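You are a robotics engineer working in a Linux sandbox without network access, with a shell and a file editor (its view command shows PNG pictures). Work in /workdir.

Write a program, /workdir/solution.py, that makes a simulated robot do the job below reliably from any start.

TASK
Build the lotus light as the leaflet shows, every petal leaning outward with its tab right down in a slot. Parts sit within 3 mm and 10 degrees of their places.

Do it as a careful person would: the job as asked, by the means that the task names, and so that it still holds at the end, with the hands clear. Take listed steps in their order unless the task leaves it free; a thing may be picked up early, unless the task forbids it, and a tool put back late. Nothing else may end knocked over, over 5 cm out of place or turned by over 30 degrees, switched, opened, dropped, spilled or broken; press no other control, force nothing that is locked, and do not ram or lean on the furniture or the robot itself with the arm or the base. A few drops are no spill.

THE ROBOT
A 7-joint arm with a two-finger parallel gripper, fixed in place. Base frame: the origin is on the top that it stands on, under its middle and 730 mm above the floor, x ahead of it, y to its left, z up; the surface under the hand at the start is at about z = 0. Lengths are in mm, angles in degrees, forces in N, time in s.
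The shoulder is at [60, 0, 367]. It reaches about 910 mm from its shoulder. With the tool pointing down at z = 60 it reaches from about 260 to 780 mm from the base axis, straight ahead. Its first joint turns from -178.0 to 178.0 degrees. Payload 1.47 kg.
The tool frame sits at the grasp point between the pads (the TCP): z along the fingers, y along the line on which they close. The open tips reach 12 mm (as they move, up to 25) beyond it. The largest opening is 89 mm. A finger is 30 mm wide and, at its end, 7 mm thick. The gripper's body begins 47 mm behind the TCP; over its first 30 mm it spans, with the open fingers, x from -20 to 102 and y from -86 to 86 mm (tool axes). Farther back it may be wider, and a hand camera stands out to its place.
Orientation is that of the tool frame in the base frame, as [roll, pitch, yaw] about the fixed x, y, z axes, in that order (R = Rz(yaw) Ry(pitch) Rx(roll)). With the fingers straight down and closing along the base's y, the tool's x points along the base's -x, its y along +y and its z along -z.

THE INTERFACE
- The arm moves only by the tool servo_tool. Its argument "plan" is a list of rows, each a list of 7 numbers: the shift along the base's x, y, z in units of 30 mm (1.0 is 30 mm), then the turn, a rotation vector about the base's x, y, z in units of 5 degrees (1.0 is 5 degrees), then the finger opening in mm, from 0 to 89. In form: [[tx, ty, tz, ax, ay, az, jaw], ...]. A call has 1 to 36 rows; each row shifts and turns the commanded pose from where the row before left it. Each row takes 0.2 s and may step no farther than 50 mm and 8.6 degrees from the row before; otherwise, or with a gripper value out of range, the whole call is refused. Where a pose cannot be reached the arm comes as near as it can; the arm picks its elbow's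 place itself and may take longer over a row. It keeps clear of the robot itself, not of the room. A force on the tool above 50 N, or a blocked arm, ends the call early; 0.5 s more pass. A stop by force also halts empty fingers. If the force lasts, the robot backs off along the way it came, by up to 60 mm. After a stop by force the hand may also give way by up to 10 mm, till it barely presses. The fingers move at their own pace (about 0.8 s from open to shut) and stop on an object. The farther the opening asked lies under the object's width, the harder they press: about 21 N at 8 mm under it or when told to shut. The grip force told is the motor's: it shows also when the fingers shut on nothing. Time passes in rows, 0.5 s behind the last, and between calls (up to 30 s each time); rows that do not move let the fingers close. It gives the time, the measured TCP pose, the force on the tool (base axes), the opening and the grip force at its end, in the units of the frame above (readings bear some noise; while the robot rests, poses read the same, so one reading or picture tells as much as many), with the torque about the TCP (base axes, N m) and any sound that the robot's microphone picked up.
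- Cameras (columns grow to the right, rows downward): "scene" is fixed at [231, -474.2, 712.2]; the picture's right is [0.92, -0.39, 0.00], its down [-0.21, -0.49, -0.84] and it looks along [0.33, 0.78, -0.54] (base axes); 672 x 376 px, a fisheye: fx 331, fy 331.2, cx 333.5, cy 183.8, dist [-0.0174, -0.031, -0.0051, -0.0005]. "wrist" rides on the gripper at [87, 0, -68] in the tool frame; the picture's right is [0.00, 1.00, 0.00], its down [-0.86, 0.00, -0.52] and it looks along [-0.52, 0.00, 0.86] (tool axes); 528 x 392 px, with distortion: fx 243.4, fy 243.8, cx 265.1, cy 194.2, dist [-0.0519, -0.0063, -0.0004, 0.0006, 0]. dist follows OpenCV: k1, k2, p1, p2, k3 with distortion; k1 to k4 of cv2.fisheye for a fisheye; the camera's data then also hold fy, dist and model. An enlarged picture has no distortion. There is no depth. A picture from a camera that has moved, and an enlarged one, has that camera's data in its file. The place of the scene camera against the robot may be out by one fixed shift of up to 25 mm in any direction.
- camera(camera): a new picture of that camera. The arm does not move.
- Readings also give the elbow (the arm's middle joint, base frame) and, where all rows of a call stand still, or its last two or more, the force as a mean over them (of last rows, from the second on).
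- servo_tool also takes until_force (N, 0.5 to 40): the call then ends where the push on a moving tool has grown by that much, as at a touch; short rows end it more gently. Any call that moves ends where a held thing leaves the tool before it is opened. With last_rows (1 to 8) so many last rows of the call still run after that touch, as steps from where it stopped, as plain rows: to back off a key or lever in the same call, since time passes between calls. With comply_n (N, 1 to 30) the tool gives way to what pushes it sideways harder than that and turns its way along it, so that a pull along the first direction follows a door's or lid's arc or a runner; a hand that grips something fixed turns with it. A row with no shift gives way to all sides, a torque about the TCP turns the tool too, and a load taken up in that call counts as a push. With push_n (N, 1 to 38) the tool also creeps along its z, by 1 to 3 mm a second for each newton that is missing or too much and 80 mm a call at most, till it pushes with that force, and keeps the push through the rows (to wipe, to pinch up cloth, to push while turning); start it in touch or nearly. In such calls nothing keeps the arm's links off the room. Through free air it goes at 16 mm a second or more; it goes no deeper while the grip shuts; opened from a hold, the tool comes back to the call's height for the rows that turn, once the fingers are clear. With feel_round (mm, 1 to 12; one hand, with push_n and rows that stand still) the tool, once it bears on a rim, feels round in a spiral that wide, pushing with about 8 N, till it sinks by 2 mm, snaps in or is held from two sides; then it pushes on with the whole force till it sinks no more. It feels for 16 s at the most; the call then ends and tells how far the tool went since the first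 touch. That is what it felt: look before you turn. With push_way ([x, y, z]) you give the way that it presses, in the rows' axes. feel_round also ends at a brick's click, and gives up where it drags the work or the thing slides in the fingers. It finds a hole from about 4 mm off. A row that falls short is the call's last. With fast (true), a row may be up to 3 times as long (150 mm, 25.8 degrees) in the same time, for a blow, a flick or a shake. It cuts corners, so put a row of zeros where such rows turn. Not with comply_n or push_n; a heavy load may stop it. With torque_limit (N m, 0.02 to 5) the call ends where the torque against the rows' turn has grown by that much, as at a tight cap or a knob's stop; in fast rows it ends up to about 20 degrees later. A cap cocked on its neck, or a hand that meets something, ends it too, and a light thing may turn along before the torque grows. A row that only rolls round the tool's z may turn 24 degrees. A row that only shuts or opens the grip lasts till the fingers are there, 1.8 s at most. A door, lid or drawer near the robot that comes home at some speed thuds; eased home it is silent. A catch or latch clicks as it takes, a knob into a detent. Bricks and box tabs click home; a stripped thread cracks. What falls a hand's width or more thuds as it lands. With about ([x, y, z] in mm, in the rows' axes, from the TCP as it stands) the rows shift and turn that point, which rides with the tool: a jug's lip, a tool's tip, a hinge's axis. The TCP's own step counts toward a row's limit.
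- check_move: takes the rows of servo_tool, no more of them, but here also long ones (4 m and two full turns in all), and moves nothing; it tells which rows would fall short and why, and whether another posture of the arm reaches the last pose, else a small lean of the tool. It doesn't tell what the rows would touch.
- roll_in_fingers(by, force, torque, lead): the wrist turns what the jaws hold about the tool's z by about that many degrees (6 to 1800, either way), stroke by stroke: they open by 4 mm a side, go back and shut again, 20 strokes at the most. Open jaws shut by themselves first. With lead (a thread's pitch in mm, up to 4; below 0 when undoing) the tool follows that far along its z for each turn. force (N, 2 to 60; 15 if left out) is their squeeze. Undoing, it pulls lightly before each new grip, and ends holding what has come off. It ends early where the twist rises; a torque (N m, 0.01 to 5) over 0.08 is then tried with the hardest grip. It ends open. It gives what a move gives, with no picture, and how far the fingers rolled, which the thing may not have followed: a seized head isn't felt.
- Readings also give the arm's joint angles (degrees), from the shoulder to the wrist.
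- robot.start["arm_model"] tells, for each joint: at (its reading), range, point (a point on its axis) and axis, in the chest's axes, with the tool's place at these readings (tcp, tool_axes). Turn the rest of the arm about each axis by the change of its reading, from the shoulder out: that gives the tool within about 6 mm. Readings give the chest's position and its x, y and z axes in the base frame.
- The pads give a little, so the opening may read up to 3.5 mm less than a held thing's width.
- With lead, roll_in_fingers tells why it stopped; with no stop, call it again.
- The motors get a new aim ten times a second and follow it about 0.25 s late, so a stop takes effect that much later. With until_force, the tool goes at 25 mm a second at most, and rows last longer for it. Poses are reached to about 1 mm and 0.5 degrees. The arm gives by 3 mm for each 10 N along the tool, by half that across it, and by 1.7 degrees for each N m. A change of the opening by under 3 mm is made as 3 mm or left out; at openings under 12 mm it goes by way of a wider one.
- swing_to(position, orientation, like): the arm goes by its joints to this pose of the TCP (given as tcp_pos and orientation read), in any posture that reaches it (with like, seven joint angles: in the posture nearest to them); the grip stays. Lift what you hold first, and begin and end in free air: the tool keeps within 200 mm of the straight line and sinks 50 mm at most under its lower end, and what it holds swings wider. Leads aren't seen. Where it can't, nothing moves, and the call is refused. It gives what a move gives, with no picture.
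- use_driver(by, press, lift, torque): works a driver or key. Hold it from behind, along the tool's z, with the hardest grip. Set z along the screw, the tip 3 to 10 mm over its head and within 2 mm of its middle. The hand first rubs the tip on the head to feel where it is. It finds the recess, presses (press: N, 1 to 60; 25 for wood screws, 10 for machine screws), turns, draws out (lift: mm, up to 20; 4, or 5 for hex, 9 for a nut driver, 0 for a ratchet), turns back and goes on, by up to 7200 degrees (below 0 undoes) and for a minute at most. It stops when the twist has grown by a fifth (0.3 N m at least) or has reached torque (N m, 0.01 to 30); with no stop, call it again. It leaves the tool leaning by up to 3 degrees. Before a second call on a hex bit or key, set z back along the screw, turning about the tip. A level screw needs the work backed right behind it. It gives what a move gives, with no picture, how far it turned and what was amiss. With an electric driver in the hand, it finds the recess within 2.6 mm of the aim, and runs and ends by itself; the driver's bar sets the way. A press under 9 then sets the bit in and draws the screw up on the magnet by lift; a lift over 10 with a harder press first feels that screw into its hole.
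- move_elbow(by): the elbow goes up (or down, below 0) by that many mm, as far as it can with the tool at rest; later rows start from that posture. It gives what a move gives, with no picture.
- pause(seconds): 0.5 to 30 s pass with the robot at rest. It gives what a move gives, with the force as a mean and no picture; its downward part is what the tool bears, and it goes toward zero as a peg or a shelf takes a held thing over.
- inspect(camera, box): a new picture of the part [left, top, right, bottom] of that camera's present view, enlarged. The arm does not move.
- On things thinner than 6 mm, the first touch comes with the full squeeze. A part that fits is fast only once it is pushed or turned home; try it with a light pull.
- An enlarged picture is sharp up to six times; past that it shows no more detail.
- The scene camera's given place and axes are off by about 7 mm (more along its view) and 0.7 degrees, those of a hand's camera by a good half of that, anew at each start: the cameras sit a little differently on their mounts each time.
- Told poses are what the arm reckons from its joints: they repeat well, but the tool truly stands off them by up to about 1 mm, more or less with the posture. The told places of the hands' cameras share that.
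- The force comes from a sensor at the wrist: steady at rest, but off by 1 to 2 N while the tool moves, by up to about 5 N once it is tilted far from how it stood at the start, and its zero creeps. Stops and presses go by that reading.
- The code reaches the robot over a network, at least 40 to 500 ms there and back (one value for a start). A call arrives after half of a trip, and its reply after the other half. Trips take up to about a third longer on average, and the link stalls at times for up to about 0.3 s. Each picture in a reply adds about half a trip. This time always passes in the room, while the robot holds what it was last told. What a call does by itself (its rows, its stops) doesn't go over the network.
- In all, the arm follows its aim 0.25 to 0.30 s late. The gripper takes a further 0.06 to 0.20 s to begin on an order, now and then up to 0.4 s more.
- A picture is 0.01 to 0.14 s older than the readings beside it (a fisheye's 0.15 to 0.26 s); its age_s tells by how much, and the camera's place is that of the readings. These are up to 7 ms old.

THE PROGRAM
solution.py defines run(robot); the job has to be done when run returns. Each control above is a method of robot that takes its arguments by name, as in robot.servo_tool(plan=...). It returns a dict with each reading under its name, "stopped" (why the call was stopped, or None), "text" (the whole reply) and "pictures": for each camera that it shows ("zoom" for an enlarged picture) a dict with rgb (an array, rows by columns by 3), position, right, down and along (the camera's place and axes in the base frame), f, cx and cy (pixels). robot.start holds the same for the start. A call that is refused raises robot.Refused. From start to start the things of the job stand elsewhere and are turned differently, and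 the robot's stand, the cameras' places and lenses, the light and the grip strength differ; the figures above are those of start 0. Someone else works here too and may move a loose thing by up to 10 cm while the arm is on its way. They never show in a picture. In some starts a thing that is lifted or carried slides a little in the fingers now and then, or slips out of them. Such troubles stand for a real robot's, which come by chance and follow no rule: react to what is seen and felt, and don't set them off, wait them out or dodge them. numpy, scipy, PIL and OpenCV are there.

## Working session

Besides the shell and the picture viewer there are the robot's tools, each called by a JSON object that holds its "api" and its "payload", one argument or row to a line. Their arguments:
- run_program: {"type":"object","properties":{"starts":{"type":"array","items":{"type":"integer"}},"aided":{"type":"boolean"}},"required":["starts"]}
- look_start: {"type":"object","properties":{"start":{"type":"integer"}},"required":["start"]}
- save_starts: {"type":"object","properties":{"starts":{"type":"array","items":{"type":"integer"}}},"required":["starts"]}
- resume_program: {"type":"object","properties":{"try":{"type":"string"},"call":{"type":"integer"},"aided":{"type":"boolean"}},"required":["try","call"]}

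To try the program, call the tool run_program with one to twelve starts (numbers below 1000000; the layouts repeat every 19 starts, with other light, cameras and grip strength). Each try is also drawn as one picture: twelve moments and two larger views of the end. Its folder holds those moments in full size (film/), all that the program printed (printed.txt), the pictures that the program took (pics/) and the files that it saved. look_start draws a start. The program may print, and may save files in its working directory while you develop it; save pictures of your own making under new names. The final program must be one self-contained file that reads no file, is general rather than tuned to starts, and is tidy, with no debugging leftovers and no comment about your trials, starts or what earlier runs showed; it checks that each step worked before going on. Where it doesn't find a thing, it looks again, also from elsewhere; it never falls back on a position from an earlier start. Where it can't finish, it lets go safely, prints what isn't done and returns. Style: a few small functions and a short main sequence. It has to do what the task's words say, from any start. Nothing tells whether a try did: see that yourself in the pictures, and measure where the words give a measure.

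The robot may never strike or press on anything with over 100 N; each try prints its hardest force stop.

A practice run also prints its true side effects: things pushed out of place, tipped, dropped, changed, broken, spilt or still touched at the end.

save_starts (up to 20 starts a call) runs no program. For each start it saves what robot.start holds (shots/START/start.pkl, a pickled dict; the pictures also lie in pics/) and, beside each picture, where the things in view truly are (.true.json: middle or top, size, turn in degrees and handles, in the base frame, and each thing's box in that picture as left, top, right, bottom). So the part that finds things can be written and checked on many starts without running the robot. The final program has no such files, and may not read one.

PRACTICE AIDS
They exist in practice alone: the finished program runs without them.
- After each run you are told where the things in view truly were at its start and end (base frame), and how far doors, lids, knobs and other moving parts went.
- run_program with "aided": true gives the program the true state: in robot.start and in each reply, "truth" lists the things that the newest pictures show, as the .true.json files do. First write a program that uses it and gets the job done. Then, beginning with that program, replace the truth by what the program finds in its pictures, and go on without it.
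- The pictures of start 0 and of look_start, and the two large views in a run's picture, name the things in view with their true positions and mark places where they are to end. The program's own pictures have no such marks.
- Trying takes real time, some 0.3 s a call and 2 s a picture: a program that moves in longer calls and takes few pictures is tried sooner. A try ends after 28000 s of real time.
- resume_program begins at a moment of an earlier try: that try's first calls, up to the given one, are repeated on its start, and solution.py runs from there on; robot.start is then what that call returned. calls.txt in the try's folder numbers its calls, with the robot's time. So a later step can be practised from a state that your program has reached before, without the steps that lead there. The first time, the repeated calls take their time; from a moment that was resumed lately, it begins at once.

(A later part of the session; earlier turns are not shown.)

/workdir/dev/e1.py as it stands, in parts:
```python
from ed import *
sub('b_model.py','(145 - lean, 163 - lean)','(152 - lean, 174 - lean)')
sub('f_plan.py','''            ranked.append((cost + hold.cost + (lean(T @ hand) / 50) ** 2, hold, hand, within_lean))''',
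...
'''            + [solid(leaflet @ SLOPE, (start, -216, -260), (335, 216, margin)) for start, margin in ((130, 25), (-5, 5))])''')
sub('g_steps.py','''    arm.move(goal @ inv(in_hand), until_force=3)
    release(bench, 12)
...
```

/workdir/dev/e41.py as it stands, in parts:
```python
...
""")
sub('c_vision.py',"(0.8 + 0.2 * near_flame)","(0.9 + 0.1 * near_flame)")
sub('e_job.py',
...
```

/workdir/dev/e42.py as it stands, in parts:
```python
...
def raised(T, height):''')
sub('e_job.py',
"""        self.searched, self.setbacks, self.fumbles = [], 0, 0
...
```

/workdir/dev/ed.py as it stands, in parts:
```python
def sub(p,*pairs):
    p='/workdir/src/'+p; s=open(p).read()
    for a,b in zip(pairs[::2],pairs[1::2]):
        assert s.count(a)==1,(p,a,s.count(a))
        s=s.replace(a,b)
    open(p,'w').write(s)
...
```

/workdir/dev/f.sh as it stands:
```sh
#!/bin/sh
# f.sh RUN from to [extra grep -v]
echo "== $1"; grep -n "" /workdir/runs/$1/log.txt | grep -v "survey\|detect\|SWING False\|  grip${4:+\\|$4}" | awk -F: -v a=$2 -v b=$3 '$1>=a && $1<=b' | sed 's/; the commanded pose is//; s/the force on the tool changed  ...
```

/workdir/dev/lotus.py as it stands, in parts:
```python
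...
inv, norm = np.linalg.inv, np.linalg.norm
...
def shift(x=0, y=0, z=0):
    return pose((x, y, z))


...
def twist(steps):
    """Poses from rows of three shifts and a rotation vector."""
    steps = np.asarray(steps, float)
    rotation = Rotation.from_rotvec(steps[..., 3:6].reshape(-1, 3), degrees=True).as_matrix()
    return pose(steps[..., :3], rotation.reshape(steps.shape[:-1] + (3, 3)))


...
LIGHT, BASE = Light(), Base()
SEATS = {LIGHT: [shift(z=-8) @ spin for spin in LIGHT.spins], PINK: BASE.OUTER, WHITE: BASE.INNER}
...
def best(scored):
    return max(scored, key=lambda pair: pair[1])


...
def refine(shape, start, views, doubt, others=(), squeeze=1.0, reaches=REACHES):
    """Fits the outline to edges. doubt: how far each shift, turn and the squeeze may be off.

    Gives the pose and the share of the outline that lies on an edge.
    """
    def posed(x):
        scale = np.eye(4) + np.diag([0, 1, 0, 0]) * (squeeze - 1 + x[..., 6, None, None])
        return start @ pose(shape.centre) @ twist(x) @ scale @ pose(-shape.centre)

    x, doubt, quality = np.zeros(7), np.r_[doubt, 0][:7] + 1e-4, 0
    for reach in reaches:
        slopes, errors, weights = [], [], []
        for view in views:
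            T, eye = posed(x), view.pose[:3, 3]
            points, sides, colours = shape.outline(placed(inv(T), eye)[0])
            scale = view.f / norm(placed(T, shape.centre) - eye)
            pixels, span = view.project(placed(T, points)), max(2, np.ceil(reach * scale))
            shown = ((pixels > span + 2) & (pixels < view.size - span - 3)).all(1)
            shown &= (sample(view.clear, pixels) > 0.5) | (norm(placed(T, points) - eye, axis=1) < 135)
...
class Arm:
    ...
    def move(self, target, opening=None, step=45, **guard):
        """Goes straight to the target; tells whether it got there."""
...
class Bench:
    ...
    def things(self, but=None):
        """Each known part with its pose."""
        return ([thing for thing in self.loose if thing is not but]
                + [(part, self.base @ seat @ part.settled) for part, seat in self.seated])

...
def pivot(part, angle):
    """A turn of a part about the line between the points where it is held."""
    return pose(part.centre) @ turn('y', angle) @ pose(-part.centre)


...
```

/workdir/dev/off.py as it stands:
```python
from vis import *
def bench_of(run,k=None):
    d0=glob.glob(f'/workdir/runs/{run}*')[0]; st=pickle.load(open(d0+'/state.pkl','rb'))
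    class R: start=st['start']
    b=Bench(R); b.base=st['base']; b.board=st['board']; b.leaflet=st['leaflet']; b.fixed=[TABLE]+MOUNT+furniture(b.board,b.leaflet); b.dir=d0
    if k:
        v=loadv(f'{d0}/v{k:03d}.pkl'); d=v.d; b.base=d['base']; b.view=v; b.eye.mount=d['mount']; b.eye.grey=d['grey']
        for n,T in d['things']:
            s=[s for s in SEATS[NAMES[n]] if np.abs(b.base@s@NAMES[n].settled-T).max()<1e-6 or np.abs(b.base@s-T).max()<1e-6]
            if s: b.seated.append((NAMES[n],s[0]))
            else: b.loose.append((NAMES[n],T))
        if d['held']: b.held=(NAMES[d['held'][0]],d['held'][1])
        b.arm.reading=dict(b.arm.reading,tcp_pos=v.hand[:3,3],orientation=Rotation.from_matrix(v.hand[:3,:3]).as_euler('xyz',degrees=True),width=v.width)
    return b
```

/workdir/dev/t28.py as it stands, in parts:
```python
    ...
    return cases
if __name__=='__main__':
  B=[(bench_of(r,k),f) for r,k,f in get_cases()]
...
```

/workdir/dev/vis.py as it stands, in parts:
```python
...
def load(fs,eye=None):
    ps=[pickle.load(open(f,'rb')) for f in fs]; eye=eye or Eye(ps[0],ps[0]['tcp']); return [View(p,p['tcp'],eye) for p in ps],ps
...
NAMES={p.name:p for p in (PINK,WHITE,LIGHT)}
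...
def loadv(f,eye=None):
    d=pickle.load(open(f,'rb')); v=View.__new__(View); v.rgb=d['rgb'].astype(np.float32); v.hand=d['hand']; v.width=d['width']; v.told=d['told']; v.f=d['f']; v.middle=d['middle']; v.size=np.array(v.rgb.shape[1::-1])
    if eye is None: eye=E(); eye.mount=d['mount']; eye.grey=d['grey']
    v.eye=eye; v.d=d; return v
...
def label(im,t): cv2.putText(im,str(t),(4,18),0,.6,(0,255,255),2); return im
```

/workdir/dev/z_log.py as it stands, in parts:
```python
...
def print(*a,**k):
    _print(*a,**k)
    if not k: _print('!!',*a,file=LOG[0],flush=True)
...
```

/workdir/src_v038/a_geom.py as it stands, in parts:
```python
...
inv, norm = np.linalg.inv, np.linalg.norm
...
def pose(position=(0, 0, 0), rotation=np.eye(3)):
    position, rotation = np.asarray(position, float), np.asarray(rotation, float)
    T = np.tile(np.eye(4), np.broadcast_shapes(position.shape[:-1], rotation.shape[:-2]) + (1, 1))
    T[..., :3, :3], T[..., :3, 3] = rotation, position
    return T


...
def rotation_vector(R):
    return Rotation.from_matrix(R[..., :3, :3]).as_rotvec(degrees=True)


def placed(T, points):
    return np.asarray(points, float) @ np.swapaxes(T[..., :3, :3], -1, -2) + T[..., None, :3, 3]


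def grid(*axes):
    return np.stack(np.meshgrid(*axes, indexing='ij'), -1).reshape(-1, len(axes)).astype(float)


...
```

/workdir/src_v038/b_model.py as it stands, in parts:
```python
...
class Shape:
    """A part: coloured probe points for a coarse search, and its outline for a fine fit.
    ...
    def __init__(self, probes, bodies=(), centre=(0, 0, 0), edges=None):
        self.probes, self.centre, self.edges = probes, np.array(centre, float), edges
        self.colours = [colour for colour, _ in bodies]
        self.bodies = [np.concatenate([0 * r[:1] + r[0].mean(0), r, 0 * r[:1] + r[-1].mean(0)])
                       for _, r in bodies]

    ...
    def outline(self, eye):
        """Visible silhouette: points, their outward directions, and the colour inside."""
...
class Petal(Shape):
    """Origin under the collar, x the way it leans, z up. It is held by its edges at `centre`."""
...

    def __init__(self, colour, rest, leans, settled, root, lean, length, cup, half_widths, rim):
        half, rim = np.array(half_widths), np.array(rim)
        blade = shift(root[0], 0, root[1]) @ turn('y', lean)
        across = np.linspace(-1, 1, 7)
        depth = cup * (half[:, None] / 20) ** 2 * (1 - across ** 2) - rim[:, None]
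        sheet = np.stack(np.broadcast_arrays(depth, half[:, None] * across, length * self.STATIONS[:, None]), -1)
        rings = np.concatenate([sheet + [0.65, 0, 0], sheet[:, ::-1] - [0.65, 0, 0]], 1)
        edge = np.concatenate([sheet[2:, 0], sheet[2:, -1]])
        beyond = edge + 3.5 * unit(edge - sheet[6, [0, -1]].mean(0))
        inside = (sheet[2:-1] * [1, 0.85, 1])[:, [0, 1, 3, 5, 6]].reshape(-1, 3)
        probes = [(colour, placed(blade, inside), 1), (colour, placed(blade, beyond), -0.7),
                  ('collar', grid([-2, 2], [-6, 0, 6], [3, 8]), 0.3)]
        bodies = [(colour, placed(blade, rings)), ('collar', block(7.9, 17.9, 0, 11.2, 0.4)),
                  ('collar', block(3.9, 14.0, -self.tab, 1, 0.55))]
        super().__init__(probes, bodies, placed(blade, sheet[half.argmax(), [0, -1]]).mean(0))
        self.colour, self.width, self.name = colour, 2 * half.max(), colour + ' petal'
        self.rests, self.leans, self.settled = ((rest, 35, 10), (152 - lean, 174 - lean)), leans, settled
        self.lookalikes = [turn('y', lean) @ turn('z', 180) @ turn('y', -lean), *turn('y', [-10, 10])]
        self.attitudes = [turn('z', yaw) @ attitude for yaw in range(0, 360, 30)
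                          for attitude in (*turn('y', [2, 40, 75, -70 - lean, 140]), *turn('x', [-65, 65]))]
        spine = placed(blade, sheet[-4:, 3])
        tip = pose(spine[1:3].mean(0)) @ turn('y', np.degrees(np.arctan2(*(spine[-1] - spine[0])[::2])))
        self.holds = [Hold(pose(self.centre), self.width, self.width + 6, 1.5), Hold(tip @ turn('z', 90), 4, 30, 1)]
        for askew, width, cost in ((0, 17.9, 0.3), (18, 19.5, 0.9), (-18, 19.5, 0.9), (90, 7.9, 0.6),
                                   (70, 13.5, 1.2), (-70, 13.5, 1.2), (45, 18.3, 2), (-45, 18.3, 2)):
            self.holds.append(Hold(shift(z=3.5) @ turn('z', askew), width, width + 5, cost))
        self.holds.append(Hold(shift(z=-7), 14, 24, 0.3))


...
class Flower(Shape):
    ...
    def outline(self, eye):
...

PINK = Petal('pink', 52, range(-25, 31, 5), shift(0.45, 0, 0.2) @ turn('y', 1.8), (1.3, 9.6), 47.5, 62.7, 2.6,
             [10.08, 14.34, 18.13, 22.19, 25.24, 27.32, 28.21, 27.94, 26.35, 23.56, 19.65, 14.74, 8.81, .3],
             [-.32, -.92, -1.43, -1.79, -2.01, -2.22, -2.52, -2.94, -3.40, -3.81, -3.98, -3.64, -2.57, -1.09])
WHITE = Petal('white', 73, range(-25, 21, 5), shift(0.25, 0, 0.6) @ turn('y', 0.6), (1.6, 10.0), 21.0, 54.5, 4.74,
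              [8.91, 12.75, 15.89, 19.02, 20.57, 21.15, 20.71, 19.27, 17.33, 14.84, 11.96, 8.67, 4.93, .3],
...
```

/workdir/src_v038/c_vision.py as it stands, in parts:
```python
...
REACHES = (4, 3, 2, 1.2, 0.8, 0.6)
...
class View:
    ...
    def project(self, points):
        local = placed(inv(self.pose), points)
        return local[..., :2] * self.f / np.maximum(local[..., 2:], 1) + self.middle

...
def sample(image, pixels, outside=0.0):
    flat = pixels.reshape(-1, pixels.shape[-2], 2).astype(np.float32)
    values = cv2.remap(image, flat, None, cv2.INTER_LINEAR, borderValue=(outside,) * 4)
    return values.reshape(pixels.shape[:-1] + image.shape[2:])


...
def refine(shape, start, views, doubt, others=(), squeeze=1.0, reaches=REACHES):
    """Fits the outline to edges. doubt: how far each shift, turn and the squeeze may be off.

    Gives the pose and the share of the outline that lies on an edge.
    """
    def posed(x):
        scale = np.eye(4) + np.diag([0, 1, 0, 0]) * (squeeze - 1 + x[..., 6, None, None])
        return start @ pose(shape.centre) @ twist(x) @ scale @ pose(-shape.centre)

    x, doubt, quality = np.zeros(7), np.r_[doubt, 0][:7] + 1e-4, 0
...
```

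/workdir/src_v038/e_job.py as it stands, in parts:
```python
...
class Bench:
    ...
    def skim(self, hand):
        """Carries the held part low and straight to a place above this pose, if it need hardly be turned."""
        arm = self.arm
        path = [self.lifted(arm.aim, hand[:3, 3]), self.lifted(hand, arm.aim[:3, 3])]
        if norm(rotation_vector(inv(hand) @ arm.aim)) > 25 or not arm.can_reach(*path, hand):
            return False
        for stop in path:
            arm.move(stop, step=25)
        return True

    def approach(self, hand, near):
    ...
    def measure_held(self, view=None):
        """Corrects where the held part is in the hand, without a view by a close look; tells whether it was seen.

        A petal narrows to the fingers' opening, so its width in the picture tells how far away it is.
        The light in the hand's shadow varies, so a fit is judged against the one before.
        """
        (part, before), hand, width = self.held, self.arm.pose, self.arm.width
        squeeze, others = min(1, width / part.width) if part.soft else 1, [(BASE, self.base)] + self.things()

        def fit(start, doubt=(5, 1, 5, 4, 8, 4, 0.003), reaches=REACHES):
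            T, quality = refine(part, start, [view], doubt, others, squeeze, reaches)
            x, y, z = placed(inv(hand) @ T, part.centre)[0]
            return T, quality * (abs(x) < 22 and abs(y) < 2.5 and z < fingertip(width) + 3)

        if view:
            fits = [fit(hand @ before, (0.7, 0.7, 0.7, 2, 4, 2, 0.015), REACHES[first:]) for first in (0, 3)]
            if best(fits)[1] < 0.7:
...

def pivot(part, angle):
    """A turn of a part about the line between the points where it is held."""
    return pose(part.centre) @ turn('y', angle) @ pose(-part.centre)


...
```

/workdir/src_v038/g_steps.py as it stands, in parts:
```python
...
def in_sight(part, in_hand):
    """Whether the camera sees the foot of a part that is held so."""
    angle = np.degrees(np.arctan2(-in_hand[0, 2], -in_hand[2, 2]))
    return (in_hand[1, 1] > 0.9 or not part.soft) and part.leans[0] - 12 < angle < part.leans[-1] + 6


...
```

View /tmp/m1.png

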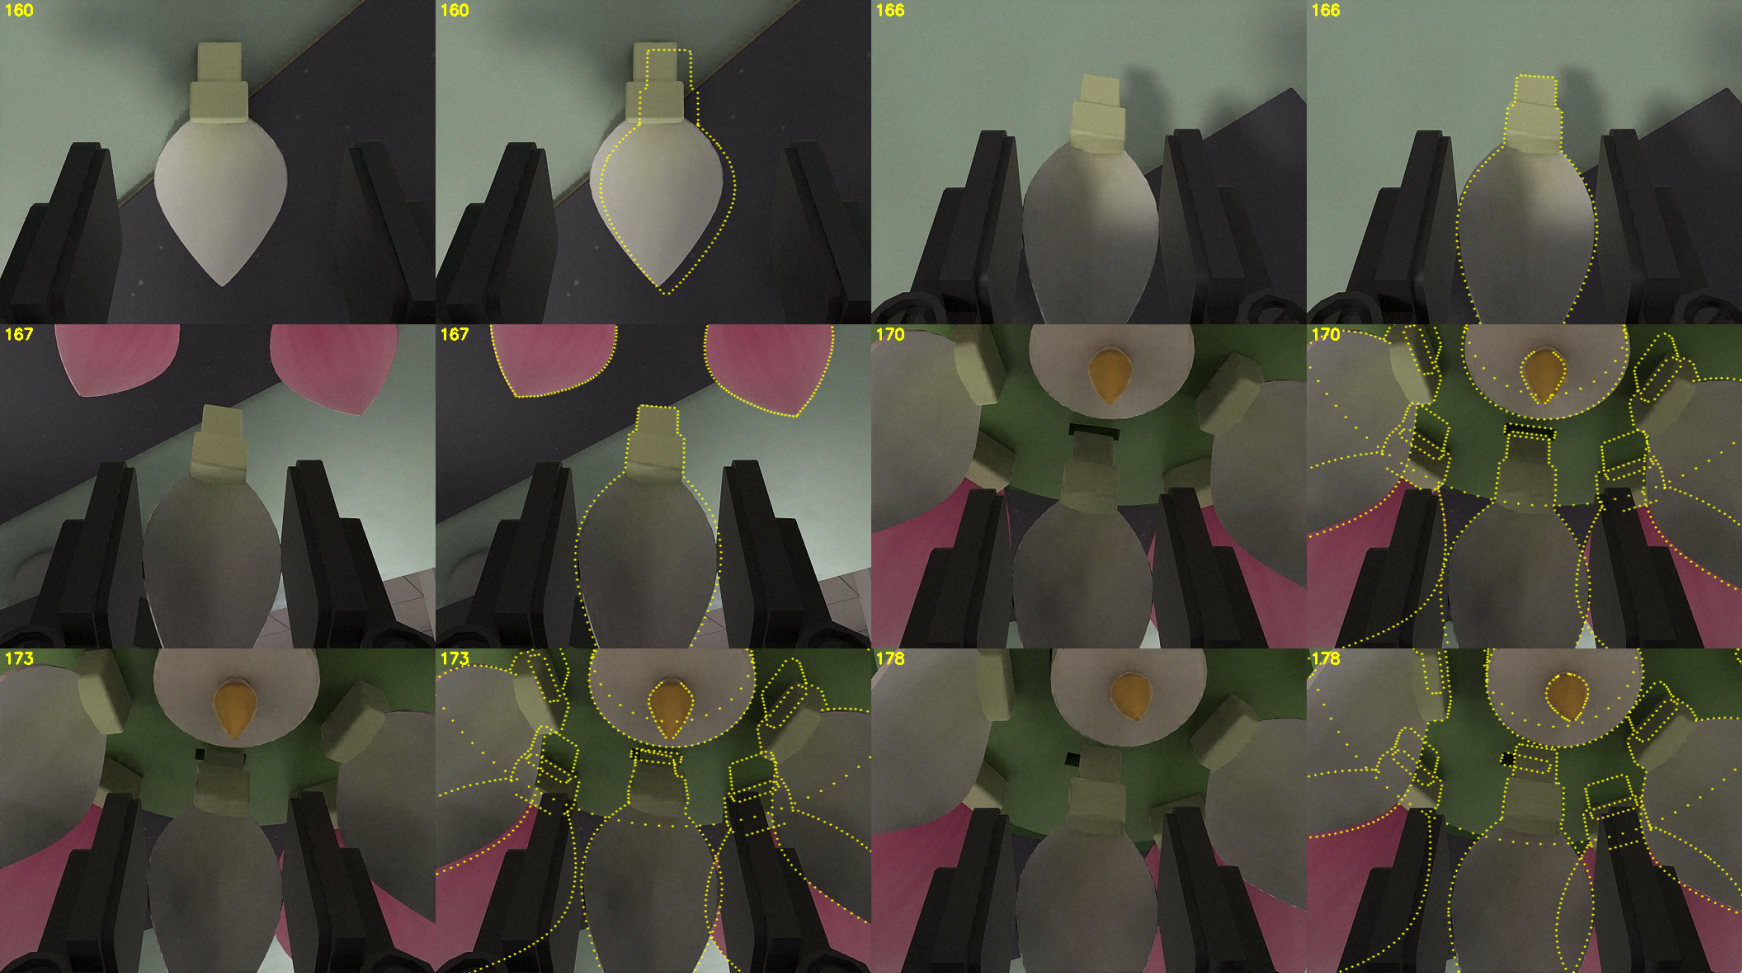

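```bash
cd /workdir/dev; cat vis.py | head -40; cat > t45.py <<'E'
from vis import *
run=sys.argv[1]; d0=glob.glob(f'/workdir/runs/{run}*')[0]; tiles=[]
for i in map(int,sys.argv[2].split(',')):
    v=loadv(f'{d0}/v{i:03d}.pkl'); n=pickle.load(open(f'{d0}/v{i+1:03d}.pkl','rb')); part=NAMES[v.d['held'][0]]
    im=cv2.resize(np.uint8(np.clip(v.rgb[...,::-1]*2.2,0,255)),None,fx=2,fy=2,interpolation=cv2.INTER_CUBIC)
    for h,c in ((v.d['held'][1],(255,0,0)),(n['held'][1],(0,0,255))):
        T=v.hand@h@pose(part.centre)@np.diag([1,min(1,v.width/part.width),1,1])@pose(-part.centre)
        P=v.project(placed(T,part.outline(placed(inv(T),v.pose[:3,3])[0])[0]))*2+0.5
        for p in P: cv2.circle(im,tuple(np.int32(p.round())),1,c,-1)
    tiles.append(label(im[170:784,330:730].copy(),i))
cv2.imwrite('/tmp/m1.png',np.hstack(tiles))
E
python t45.py 038_start24 169,170,172,173
```

```text
import sys,glob,pickle,time; sys.path.insert(0,'/workdir/dev')
from lotus import *
np.set_printoptions(precision=2,suppress=True,linewidth=180)
def load(fs,eye=None):
    ps=[pickle.load(open(f,'rb')) for f in fs]; eye=eye or Eye(ps[0],ps[0]['tcp']); return [View(p,p['tcp'],eye) for p in ps],ps
def draw(v,items,img=None,sq=1):
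    im=np.uint8(v.rgb[...,::-1]).copy() if img is None else img
    for shape,T in items:
        T=T@np.diag([1,sq,1,1]); P,S,C=shape.outline(placed(inv(T),v.pose[:3,3])[0])
        for u in v.project(placed(T,P)):
            if np.abs(u).max()<3000: cv2.circle(im,tuple(int(k) for k in u*16),12,(0,255,255),-1,cv2.LINE_AA,shift=4)
    return im
def sheet(tiles,n,out='/tmp/m1.png',k=1):
    h=max(t.shape[0] for t in tiles); w=max(t.shape[1] for t in tiles); tiles=[np.pad(t,((0,h-t.shape[0]),(0,w-t.shape[1]),(0,0))) for t in tiles]
    while len(tiles)%n: tiles.append(tiles[0]*0)
    m=np.vstack([np.hstack(tiles[i:i+n]) for i in range(0,len(tiles),n)]); cv2.imwrite(out,cv2.resize(m,None,fx=k,fy=k,interpolation=cv2.INTER_AREA))
def grey(views):
    c=np.concatenate([v.chroma[(v.contrast[...,0]>35)&(v.contrast[...,0]<85)] for v in views]); H,a,b=np.histogram2d(c[:,0],c[:,1],bins=40,range=[[-.02,.18],[-.05,.3]]); i,j=np.unravel_index(H.argmax(),H.shape); return np.array([a[i]+.0025,b[j]+.004])
def cmap(v):
    c=v.colours; return np.uint8(np.clip(c['pink'][...,None]*[200,0,255]+c['white'][...,None]*[255,255,255]+c['collar'][...,None]*[0,220,255]+c['green'][...,None]*[0,160,0]+c['board'][...,None]*[90,30,30],0,255))
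def ang(T): return Rotation.from_matrix(T[:3,:3]).as_euler('ZYX',degrees=True)
NAMES={p.name:p for p in (PINK,WHITE,LIGHT)}
class E: pass
def loadv(f,eye=None):
    d=pickle.load(open(f,'rb')); v=View.__new__(View); v.rgb=d['rgb'].astype(np.float32); v.hand=d['hand']; v.width=d['width']; v.told=d['told']; v.f=d['f']; v.middle=d['middle']; v.size=np.array(v.rgb.shape[1::-1])
    if eye is None: eye=E(); eye.mount=d['mount']; eye.grey=d['grey']
    v.eye=eye; v.d=d; return v
def run_views(run):
    fs=sorted(glob.glob(f'/workdir/runs/{run}*/v*.pkl')); e=loadv(fs[-1]).eye; return [loadv(f,e) for f in fs]
def dots(v,P,im,c=(0,255,255)):
    for u in v.project(P):
        if np.abs(u).max()<3000: cv2.circle(im,tuple(int(k) for k in u*16),16,c,-1,cv2.LINE_AA,shift=4)
    return im
def bgr(v): return np.uint8(v.rgb[...,::-1]).copy()
def label(im,t): cv2.putText(im,str(t),(4,18),0,.6,(0,255,255),2); return im
```

View /tmp/m1.png

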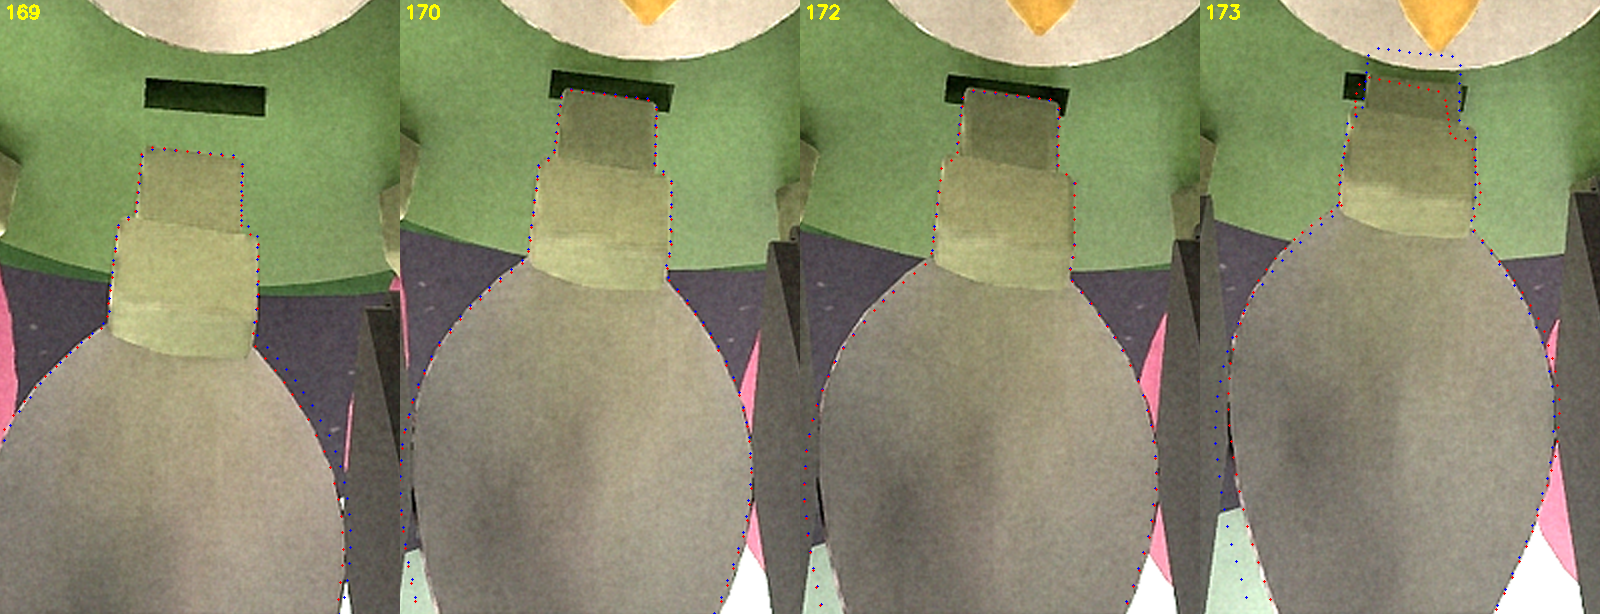

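```bash
cd /workdir/dev; cat > t46.py <<'E'
from off import *
import lotus,inspect,re
src=inspect.getsource(lotus.refine)
a=src.index('        scale = np.eye(4)'); b=src.index('\n    x, doubt')
def variant(body,ret=None):
    s=src[:a]+body+src[b:]; g=dict(vars(lotus)); exec(s,g); return g['refine']
H2=variant('''        T, jaws = start @ pose(shape.centre) @ twist(x), views[0].hand[:3, 1]
        T[..., :3, :3] += (squeeze - 1 + x[..., 6, None, None]) * np.outer(jaws, jaws) @ T[..., :3, :3]
        return T @ pose(-shape.centre)
''')
if __name__=='__main__':
  for run,ks in (('038_start24',(166,167,169,170,172,173,178)),):
    for k in ks:
        b_=bench_of(run,k); v=b_.view; part,ih=b_.held; others=[(BASE,b_.base)]+b_.things(); out=[]
        for f in (refine,H2):
            fits=[]
            for ang_ in (-12,0,12):
                T=v.hand@ih@pivot(part,ang_)
                for _ in range(3): T,q=f(part,T,[v],(5,1,5,4,8,4,0.003),others,min(1,v.width/part.width))
                fits.append((T,q))
            T,q=best(fits); out+= [inv(v.hand)@T,q]
        print(k,*map(show,out))
E
python t46.py
```

```text
166 [ 0.54  2.46 47.94]<[-176.9  -12.8 -176.9] 0.68 [ 1.22  3.12 47.81]<[-173.8   -9.9 -176.5] 0.81
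167 [ 1.71  2.58 47.76]<[-176.3   -7.2 -176.7] 0.69 [ 1.17  3.23 47.77]<[-174.8  -10.3 -175.7] 0.85
169 [ 2.19  2.45 46.44]<[-173.1   -9.2 -177.1] 0.73 [ 1.25  3.24 47.8 ]<[-174.   -10.  -176.2] 0.82
170 [ 3.41  2.41 44.25]<[-173.1   -9.  -176.9] 0.66 [ 1.35  3.29 47.46]<[-173.2  -10.  -176.4] 0.73
172 [ 3.92  2.15 43.38]<[-172.4   -8.5 -177.5] 0.62 [ 2.17  2.95 46.12]<[-173.1   -9.4 -176.7] 0.72
173 [-2.43  1.98 50.64]<[-165.6    0.1  179.5] 0.60 [ 0.3   2.68 48.32]<[-167.5   -5.8  179.8] 0.67
178 [ 2.1   3.2  47.57]<[-171.6  -15.6 -177.6] 0.60 [ 3.26  4.03 45.52]<[-175.   -16.4 -174.7] 0.78
```

```bash
cd /workdir/dev; cat > e2.py <<'E'
from ed import *
sub('c_vision.py','''        scale = np.eye(4) + np.diag([0, 1, 0, 0]) * (squeeze - 1 + x[..., 6, None, None])
        return start @ pose(shape.centre) @ twist(x) @ scale @ pose(-shape.centre)
''','''        T, jaws = start @ pose(shape.centre) @ twist(x) @ pose(-shape.centre), views[0].hand[:3, 1]
        T[..., :3, :3] += (squeeze - 1 + x[..., 6, None, None]) * np.outer(jaws, jaws) @ T[..., :3, :3]
        return T
''','''doubt: how far each shift, turn and the squeeze may be off.''','''doubt: how far each shift, turn and the jaws' squeeze may be off.''')
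sub('e_job.py','abs(y) < 2.5','abs(y) < 3.5','''        for stop in path:
            arm.move(stop, step=25)
        return True
''','''        return all(arm.move(stop, step=25) for stop in path)
''')
E
python e2.py; sh build.sh; cat > t47.py <<'E'
# replays held fits of insertions
from off import *
import lotus,re,multiprocessing as mp
lotus.DEBUG=lambda *a:None
num=lambda s:[float(x) for x in re.findall(r'-?\d+\.?\d*',s)]
def seqs(d):
    cur=None; k=0; last=None
    for l in open(d+'/log.txt'):
        if l.startswith('photo'): k=int(l.split()[1])
        elif l.startswith('PICK'): cur=[]
        elif cur is None: continue
        elif l.startswith('  held'): cur.append([k,None,num(l)[-1]])
        elif l.startswith('  foot'): cur[-1][1]=num(l)[:3]
        elif l.startswith('  home'): yield cur; cur=None
        elif l.startswith('!!'): cur=None
def job(a):
    d,seq=a; run=d.split('/')[-1]; held=None; out=[]
    first=max(i for i,s in enumerate(seq) if s[1] is None)
    for k,foot,force in seq[first:]:
        b=bench_of(run,k); v=b.view
        if b.held[0] is LIGHT: return None
        if held: b.held,b.last_fit=held
        b.photo=lambda *a:v
        ok=b.measure_held(v if foot else None); held=b.held,b.last_fit
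        if foot:
            base=pickle.load(open(f'{d}/v{k+1:03d}.pkl','rb'))['base']; T=v.hand@b.held[1]@shift(z=-14)
            o=min(((inv(base@s)@T)[:3,3] for s in SEATS[b.held[0]]),key=lambda o:norm(o[:2])); out.append((o,foot,ok,b.last_fit))
    ih=b.held[1]; return run,b.held[0].name,np.degrees(np.arctan2(-ih[0,2],-ih[2,2])),force,out
if __name__=='__main__':
    jobs=[(d,s) for r in sys.argv[2:] for d in sorted(glob.glob(f'/workdir/runs/{r}*')) for s in seqs(d)]
    R=[r for r in mp.Pool(2).map(job,jobs,1) if r]; pickle.dump(R,open(sys.argv[1],'wb'))
    for name in ('pink petal','white petal'):
      for rigid in (0,1):
        D=np.array([[a,*[o for o,f,_,_ in out if -6<f[2]<-2.3][-1],*out[-1][0],np.mean([q for *_,q in out]),all(ok for *_,ok,q in out)] for _,n,a,f,out in R if n==name and (f>8)==rigid and any(-6<f[2]<-2.3 for _,f,_,_ in out)])
        if len(D)<3: continue
        A=np.c_[np.ones(len(D)),D[:,0]]
        for k,n in ((1,'in x'),(2,'in y'),(4,'home x'),(6,'home z'),(7,'q'),(8,'ok')):
            y=D[:,k]+14*(k==6); c=np.linalg.lstsq(A,y,rcond=None)[0]; print(name,rigid,len(D),n,c.round(3).tolist(),'sd',(y-A@c).std().round(2))
E
export OMP_NUM_THREADS=1; time python t47.py /tmp/r0.pkl 038 036 035
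```

```text
pink petal 0 33 in x [-1.084, -0.033] sd 0.3
pink petal 0 33 in y [0.079, -0.002] sd 0.24
pink petal 0 33 home x [-0.648, -0.033] sd 0.49
pink petal 0 33 home z [0.665, 0.03] sd 0.32
pink petal 0 33 q [0.824, -0.0] sd 0.04
pink petal 0 33 ok [1.0, -0.0] sd 0.0
pink petal 1 14 in x [-1.049, -0.012] sd 0.21
pink petal 1 14 in y [0.033, -0.008] sd 0.27
pink petal 1 14 home x [-0.762, -0.014] sd 0.51
pink petal 1 14 home z [0.948, 0.015] sd 0.29
pink petal 1 14 q [0.759, 0.001] sd 0.04
pink petal 1 14 ok [1.0, -0.0] sd 0.0
white petal 0 47 in x [-0.276, -0.058] sd 0.39
white petal 0 47 in y [-0.017, 0.004] sd 0.38
white petal 0 47 home x [-0.044, -0.019] sd 0.66
white petal 0 47 home z [-0.087, 0.043] sd 0.44
white petal 0 47 q [0.811, 0.0] sd 0.05
white petal 0 47 ok [1.0, 0.0] sd 0.0
real	0m34.994s
user	1m6.334s
sys	0m1.550s
```

```bash
cd /workdir/dev; cat > e3.py <<'E'
from ed import *
sub('e_job.py','''        squeeze, others = min(1, width / part.width) if part.soft else 1, [(BASE, self.base)] + self.things()
''','''        squeeze = min(1, (width + part.give + slant(before) / 75) / part.width) if part.soft else 1
        others = [(BASE, self.base)] + self.things()
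''','''def pivot(part, angle):''','''def slant(in_hand):
    """By what angle a part's foot is turned from the fingers' direction toward the camera."""
    return np.degrees(np.arctan2(-in_hand[0, 2], -in_hand[2, 2]))


def pivot(part, angle):''')
sub('g_steps.py','''    angle = np.degrees(np.arctan2(-in_hand[0, 2], -in_hand[2, 2]))
    return (in_hand[1, 1] > 0.9 or not part.soft) and part.leans[0] - 12 < angle < part.leans[-1] + 6''',
'''    return (in_hand[1, 1] > 0.9 or not part.soft) and part.leans[0] - 12 < slant(in_hand) < part.leans[-1] + 6''')
sub('b_model.py','def __init__(self, colour, rest, leans, settled, root,','def __init__(self, colour, give, rest, leans, settled, root,',
"self.colour, self.width, self.name = colour, 2 * half.max(), colour + ' petal'","self.colour, self.name, self.width, self.give = colour, colour + ' petal', 2 * half.max(), give",
"Petal('pink', 52,","Petal('pink', 0.4, 52,","Petal('white', 73,","Petal('white', 0, 73,")
E
python e3.py; sh build.sh; export OMP_NUM_THREADS=1; python t47.py /tmp/r0.pkl 038 036 035 034 033 | grep -v " ok \|in y"
```

```text
pink petal 0 46 in x [-0.832, 0.0] sd 0.4
pink petal 0 46 home x [-0.142, -0.0] sd 0.66
pink petal 0 46 home z [0.252, 0.022] sd 0.43
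pink petal 0 46 q [0.812, -0.001] sd 0.04
pink petal 1 18 in x [-0.985, 0.021] sd 0.26
pink petal 1 18 home x [-0.078, 0.008] sd 1.31
pink petal 1 18 home z [0.363, 0.014] sd 0.88
pink petal 1 18 q [0.749, 0.002] sd 0.05
white petal 0 55 in x [-0.301, -0.042] sd 0.42
white petal 0 55 home x [-0.061, 0.015] sd 0.72
white petal 0 55 home z [-0.091, 0.033] sd 0.42
white petal 0 55 q [0.805, 0.0] sd 0.05
```

```bash
cd /workdir/dev; grep -n "^photo\|foot\|PICK" ../runs/038_start26/log.txt | sed -n 18,42p | cut -c1-90; sed -i 's/T=v.hand@h@pose(part.centre)@np.diag(\[1,min(1,v.width\/part.width),1,1\])@pose(-part.centre)/T=v.hand@h@np.diag([1,min(1,v.width\/part.width),1,1])/; s/im\[170:784,330:730\]/im[100:700,280:780]/; s/\*2.2,0/*1.6,0/' t45.py
```

```text
37:photo 17 96.60 [292.1  -5.5 128.7]<[ -52.2    0.1 -179.9]
42:photo 18 101.20 [292.6  -4.9  91.4]<[ -49.4   -0.4 -179.9]
50:photo 19 110.90 [292.3  -4.7 190. ]<[-45.5  -0.2 180. ]
52:photo 20 110.90 [292.3  -4.7 190. ]<[-45.5  -0.2 180. ]
55:photo 21 117.70 [291.8  -4.1  72.5]<[ -44.5   -0.2 -179.9]
58:  foot [-0.96  0.31 11.87]<[ 0.1 -0.   0.1] [-0.50 0.30 -0.10]
60:photo 22 119.20 [292.6  -4.3  63.1]<[ -44.5   -0.3 -179.9]
63:  foot [ 0.08 -0.26  2.63]<[-0.5 -0.2 -0. ] [-0.60 0.10 0.00]
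65:photo 23 121.20 [292.4  -4.1  56.3]<[ -44.    -0.2 -179.9]
68:  foot [-0.01 -0.16 -4.18]<[-0.2 -0.1  0.2] [-0.30 0.30 -0.20]
71:photo 24 122.80 [292.7  -4.4  53.2]<[ -44.    -0.2 -179.9]
74:  foot [ 0.16 -0.26 -7.31]<[-0.1 -0.1  0.2] [-0.50 0.50 1.90]
76:photo 25 125.80 [292.   -4.3  93.2]<[ -44.    -0.3 -179.9]
79:photo 26 132.30 [370.3  56.5 328.2]<[ 35.   14.9 179.8]
80:photo 27 134.20 [288.7  99.4 328. ]<[ 90.1  15.  180. ]
81:photo 28 138.20 [342.3 -37.5 337.6]<[ 144.8  -15.  -180. ]
85:photo 29 143.90 [400.4 367.3 328.2]<[ 34.9  14.8 179.8]
86:photo 30 145.80 [319.2 409.7 328.3]<[ 89.9  14.9 180. ]
87:photo 31 147.80 [236.8 368.  328.4]<[ 145.2   14.9 -179.8]
96:PICK pink petal [-55.42 258.7   22.15]<[-89.5   1.5   0.2] hold 0 [-5.   0.  12.5]<[0. 
98:photo 32 160.70 [268.4 239.2 189.7]<[ 90.6  -1.7 179.7]
100:photo 33 162.10 [268.7 239.  104.4]<[ 90.2  -1.3 179.7]
105:photo 34 181.50 [269.3 239.2  89.5]<[ 90.2  -1.6 179.7]
111:photo 35 187.50 [346.7 -42.9 189.7]<[143.9   0.1 179.8]
113:photo 36 187.50 [346.7 -42.9 189.7]<[143.9   0.1 179.8]
```

```bash
cd /workdir/dev; sh f.sh 038_start26 113 140 "  base"; python t45.py 038_start26 38,39,40
```

```text
== 038_start26
113:photo 36 187.50 [346.7 -42.9 189.7]<[143.9 0.1 179.8]
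116:photo 37 193.40 [346.7 -43.1 91.8]<[144.2 0.1 179.5]
117: held [-0.04 0.04 0.13]<[0.1 0.1 0.1] 0.81 49.30 1.80
119: foot [-0.11 -0.83 12.39]<[0.1 0.2 0. ] [-0.20 0.00 0.10]
121:photo 38 194.90 [346.8 -42. 82.2]<[144.3 0.1 179.5]
122: held [-0.06 0.03 0.05]<[-0.1 -0. 0. ] 0.75 49.30 1.90
124: foot [-0.38 0.31 2.84]<[0.1 0.2 0. ] [-0.30 0.40 0.00]
126:photo 39 196.90 [346.4 -42.2 75.6]<[144.3 0.1 179.4]
127: held [-0.14 -0.01 0.24]<[-0. 0.3 0. ] 0.80 49.30 1.90
129: foot [-0.89 -0.11 -3.32]<[0.1 0.5 0.1] [-0.40 0.20 -0.10]
130: move 199.10 short by [ 0.36 -0.71 0.9 ] stopped in row 4: force
132:photo 40 199.10 [347.2 -43. 64.5]<[144.3 0.6 179.4]
133: held [-0.22 -0.35 1. ]<[-0.1 0.8 -0.8] 0.81 49.30 2.20
135: foot [ 0.31 -0.56 -13.76]<[ 0. 0.9 -0.7] [-0.10 0.40 0.20]
136: home [ 0.33 -0.4 0.23]<[ 0. 0.9 -0.7] [-0.10 0.40 0.20] 49.30 2.20
137:photo 41 202.50 [346.9 -41.8 104.9]<[144.2 0.6 179.4]
139: sits pink petal [ 0.16 -0.16 0.01]<[0. 0.7 0.3] 0.85
140:PICK pink petal [-10.28 368.44 22.09]<[-89.7 0.8 0.3] hold 0 [-5. 0. 12.5]<[ 0. -5. 0.] lean 5.77 21.58Traceback (most recent call last):
  File "/workdir/dev/t45.py", line 6, in <module>
    for h,c in ((v.d['held'][1],(255,0,0)),(n['held'][1],(0,0,255))):
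                                            ~~~~~~~~~^^^
TypeError: 'NoneType' object is not subscriptable
```

View /tmp/m1.png

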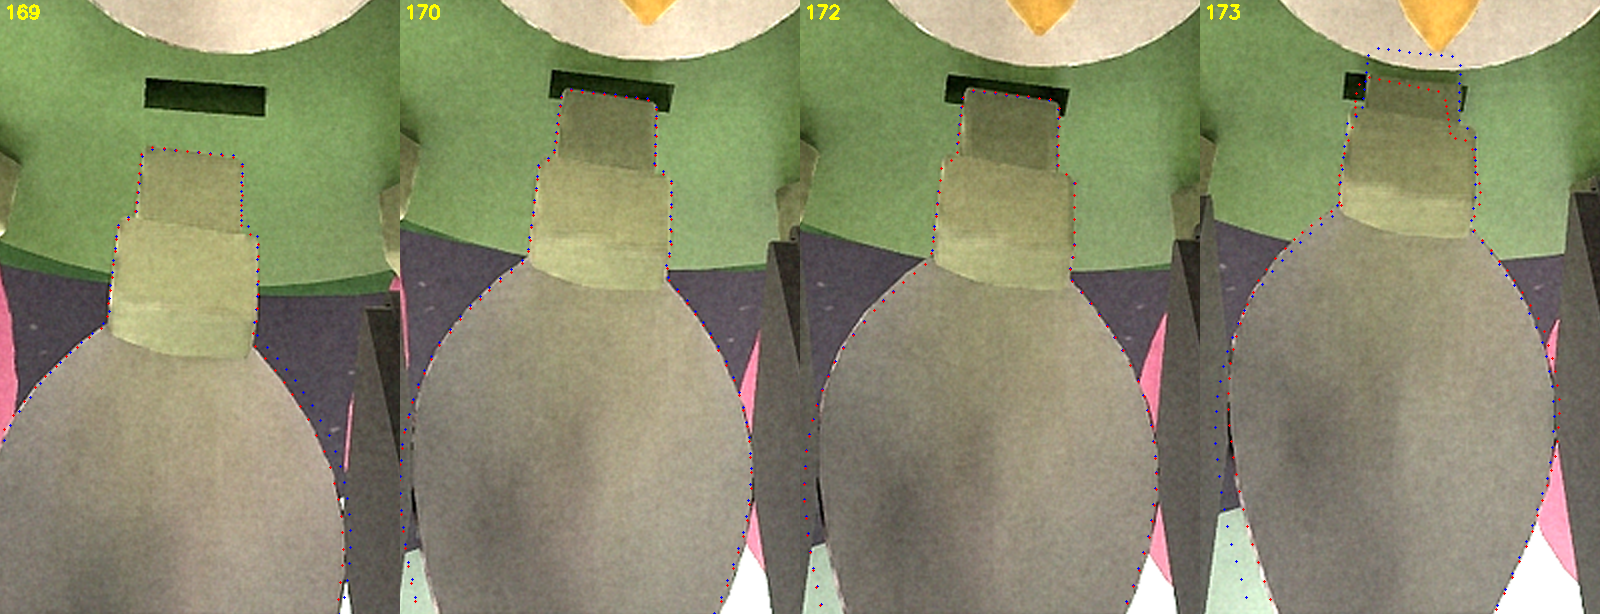

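```bash
cd /workdir/dev; cat > t48.py <<'E'
from t47 import *
import copy
def job2(a):
    d,seq=a; run=d.split('/')[-1]
    k=[s[0] for s in seq if s[1] is not None][0]; b=bench_of(run,k); v=b.view; part,ih=b.held
    if part is LIGHT: return
    sq=min(1,(v.width+part.give+slant(ih)/75)/part.width); res=[]
    for hide in (0,1):
        p=copy.copy(part)
        def outline(eye,hide=hide):
            P,S,C=Shape.outline(part,eye); m=P[:,2]>(-9 if hide else -99); return P[m],S[m],C[m]
        p.outline=outline; T=v.hand@ih
        for _ in range(3): T,q=refine(p,T,[v],(0.7,0.7,0.7,2,4,2,0.015) if _ else (5,1,5,4,8,4,.003),[(BASE,b.base)]+b.things(),sq,REACHES[3:])
        res.append(T)
    D=inv(res[0]@shift(z=-14))@res[1]@shift(z=-14)
    return part.name,slant(ih),sq,*D[:3,3],rotation_vector(D)[1]
if __name__=='__main__':
    jobs=[(d,s) for r in sys.argv[1:] for d in sorted(glob.glob(f'/workdir/runs/{r}*')) for s in seqs(d)]
    R=[r for r in mp.Pool(2).map(job2,jobs,1) if r]
    for n in ('pink petal','white petal'):
        D=np.array([r[1:] for r in R if r[0]==n]); print(n,len(D),np.median(D,0),D.std(0))
E
export OMP_NUM_THREADS=1; python t48.py 038; python t45.py 038_start26 37,38,39
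```

```text
pink petal 48 [-0.07  0.86 -0.87 -0.    0.34  1.58] [11.21  0.06  0.92  0.07  0.34  2.03]
white petal 49 [ 1.34  0.8  -0.38 -0.02  0.09  0.68] [6.35 0.03 0.35 0.07 0.1  0.59]
```

View /tmp/m1.png

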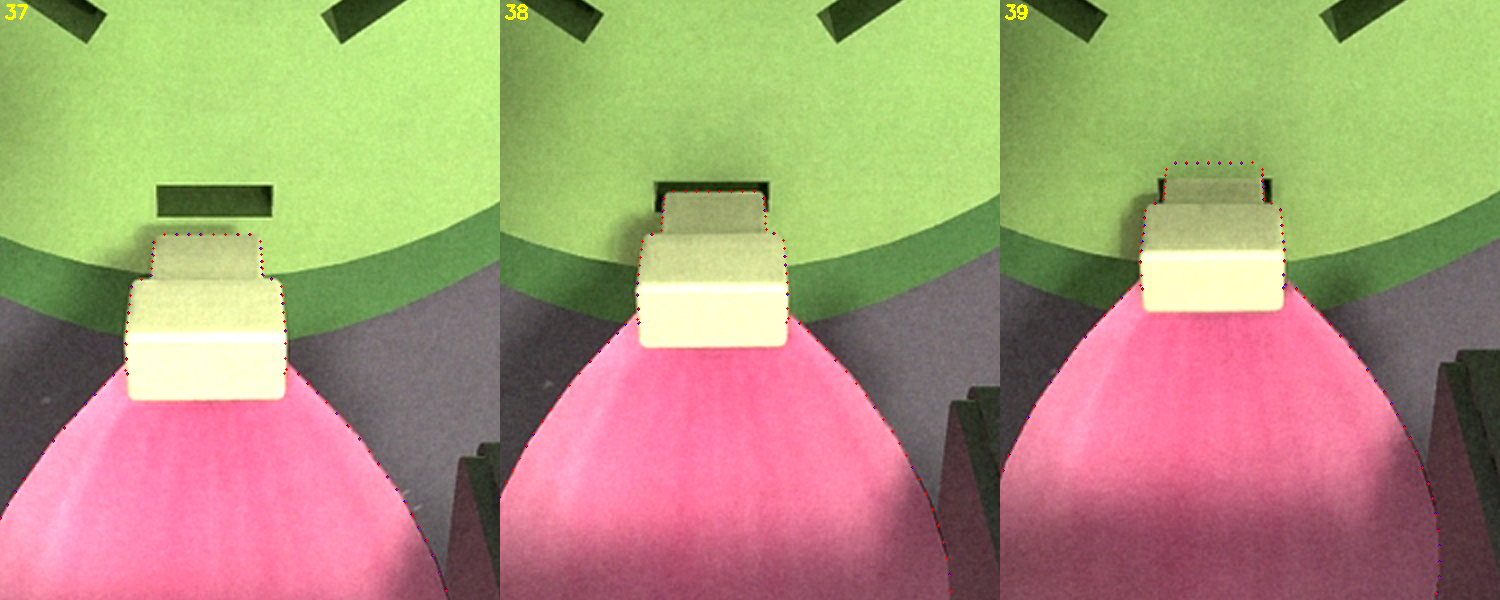

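```bash
cd /workdir/dev; cat > t49.py <<'E'
from t47 import *
def job2(a):
    d,seq=a; run=d.split('/')[-1]
    k=[s[0] for s in seq if s[1] is not None][0]; b=bench_of(run,k); v=b.view; part,ih=b.held
    if part is LIGHT: return
    sq=min(1,(v.width+part.give+slant(ih)/75)/part.width); T=v.hand@ih
    for _ in range(3): T,q=refine(part,T,[v],(0.7,0.7,0.7,2,4,2,0.015) if _ else (5,1,5,4,8,4,.003),[(BASE,b.base)]+b.things(),sq,REACHES[3:])
    xs=np.arange(-6,7,0.05); out=[]
    for y in (-6,-3,0,3,6):
        g=norm(np.gradient(sample(v.contrast,v.project(placed(T,grid(xs,[y*sq],[11.2])))),axis=0),axis=1); g=np.convolve(g,np.ones(5),'same')
        out+= [xs[xs>-1][g[xs>-1].argmax()], xs[xs<-2][g[xs<-2].argmax()]]
    return part.name,slant(ih),*out
if __name__=='__main__':
    jobs=[(d,s) for r in sys.argv[1:] for d in sorted(glob.glob(f'/workdir/runs/{r}*')) for s in seqs(d)]
    R=[r for r in mp.Pool(2).map(job2,jobs,1) if r]
    for n in ('pink petal','white petal'):
        D=np.array([r[1:] for r in R if r[0]==n])
        for lo,hi in ((-40,-7),(-7,7),(7,40)):
            E=D[(D[:,0]>lo)&(D[:,0]<=hi)]
            if len(E): print(n,lo,len(E),np.median(E[:,1::2],0),np.median(np.abs(E-np.median(E,0))[:,1::2],0),np.median(E[:,2::2],0))
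E
export OMP_NUM_THREADS=1; python t49.py 038 036
```

```text
pink petal -40 8 [3.75 3.75 3.75 3.7  3.7 ] [0.07 0.07 0.07 0.05 0.05] [-4.28 -4.25 -4.28 -4.25 -4.25]
pink petal -7 28 [3.75 3.75 3.75 3.75 3.75] [0.05 0.05 0.05 0.05 0.05] [-4.13 -4.18 -4.28 -4.18 -4.3 ]
pink petal 7 12 [3.6 3.5 3.6 3.6 3.6] [0.1  0.07 0.12 0.08 0.1 ] [-4.2  -4.73 -4.6  -4.65 -4.95]
white petal -40 1 [2.5  3.15 3.25 2.8  2.6 ] [0. 0. 0. 0. 0.] [-4.05 -4.05 -3.95 -4.   -4.  ]
white petal -7 39 [2.5  3.15 3.35 2.85 2.55] [0.05 0.05 0.05 0.05 0.05] [-4.05 -4.05 -4.   -4.05 -3.85]
white petal 7 9 [2.7  3.3  3.6  3.2  2.75] [0.2  0.1  0.1  0.1  0.15] [-4.15 -3.9  -3.95 -3.85 -3.75]
```

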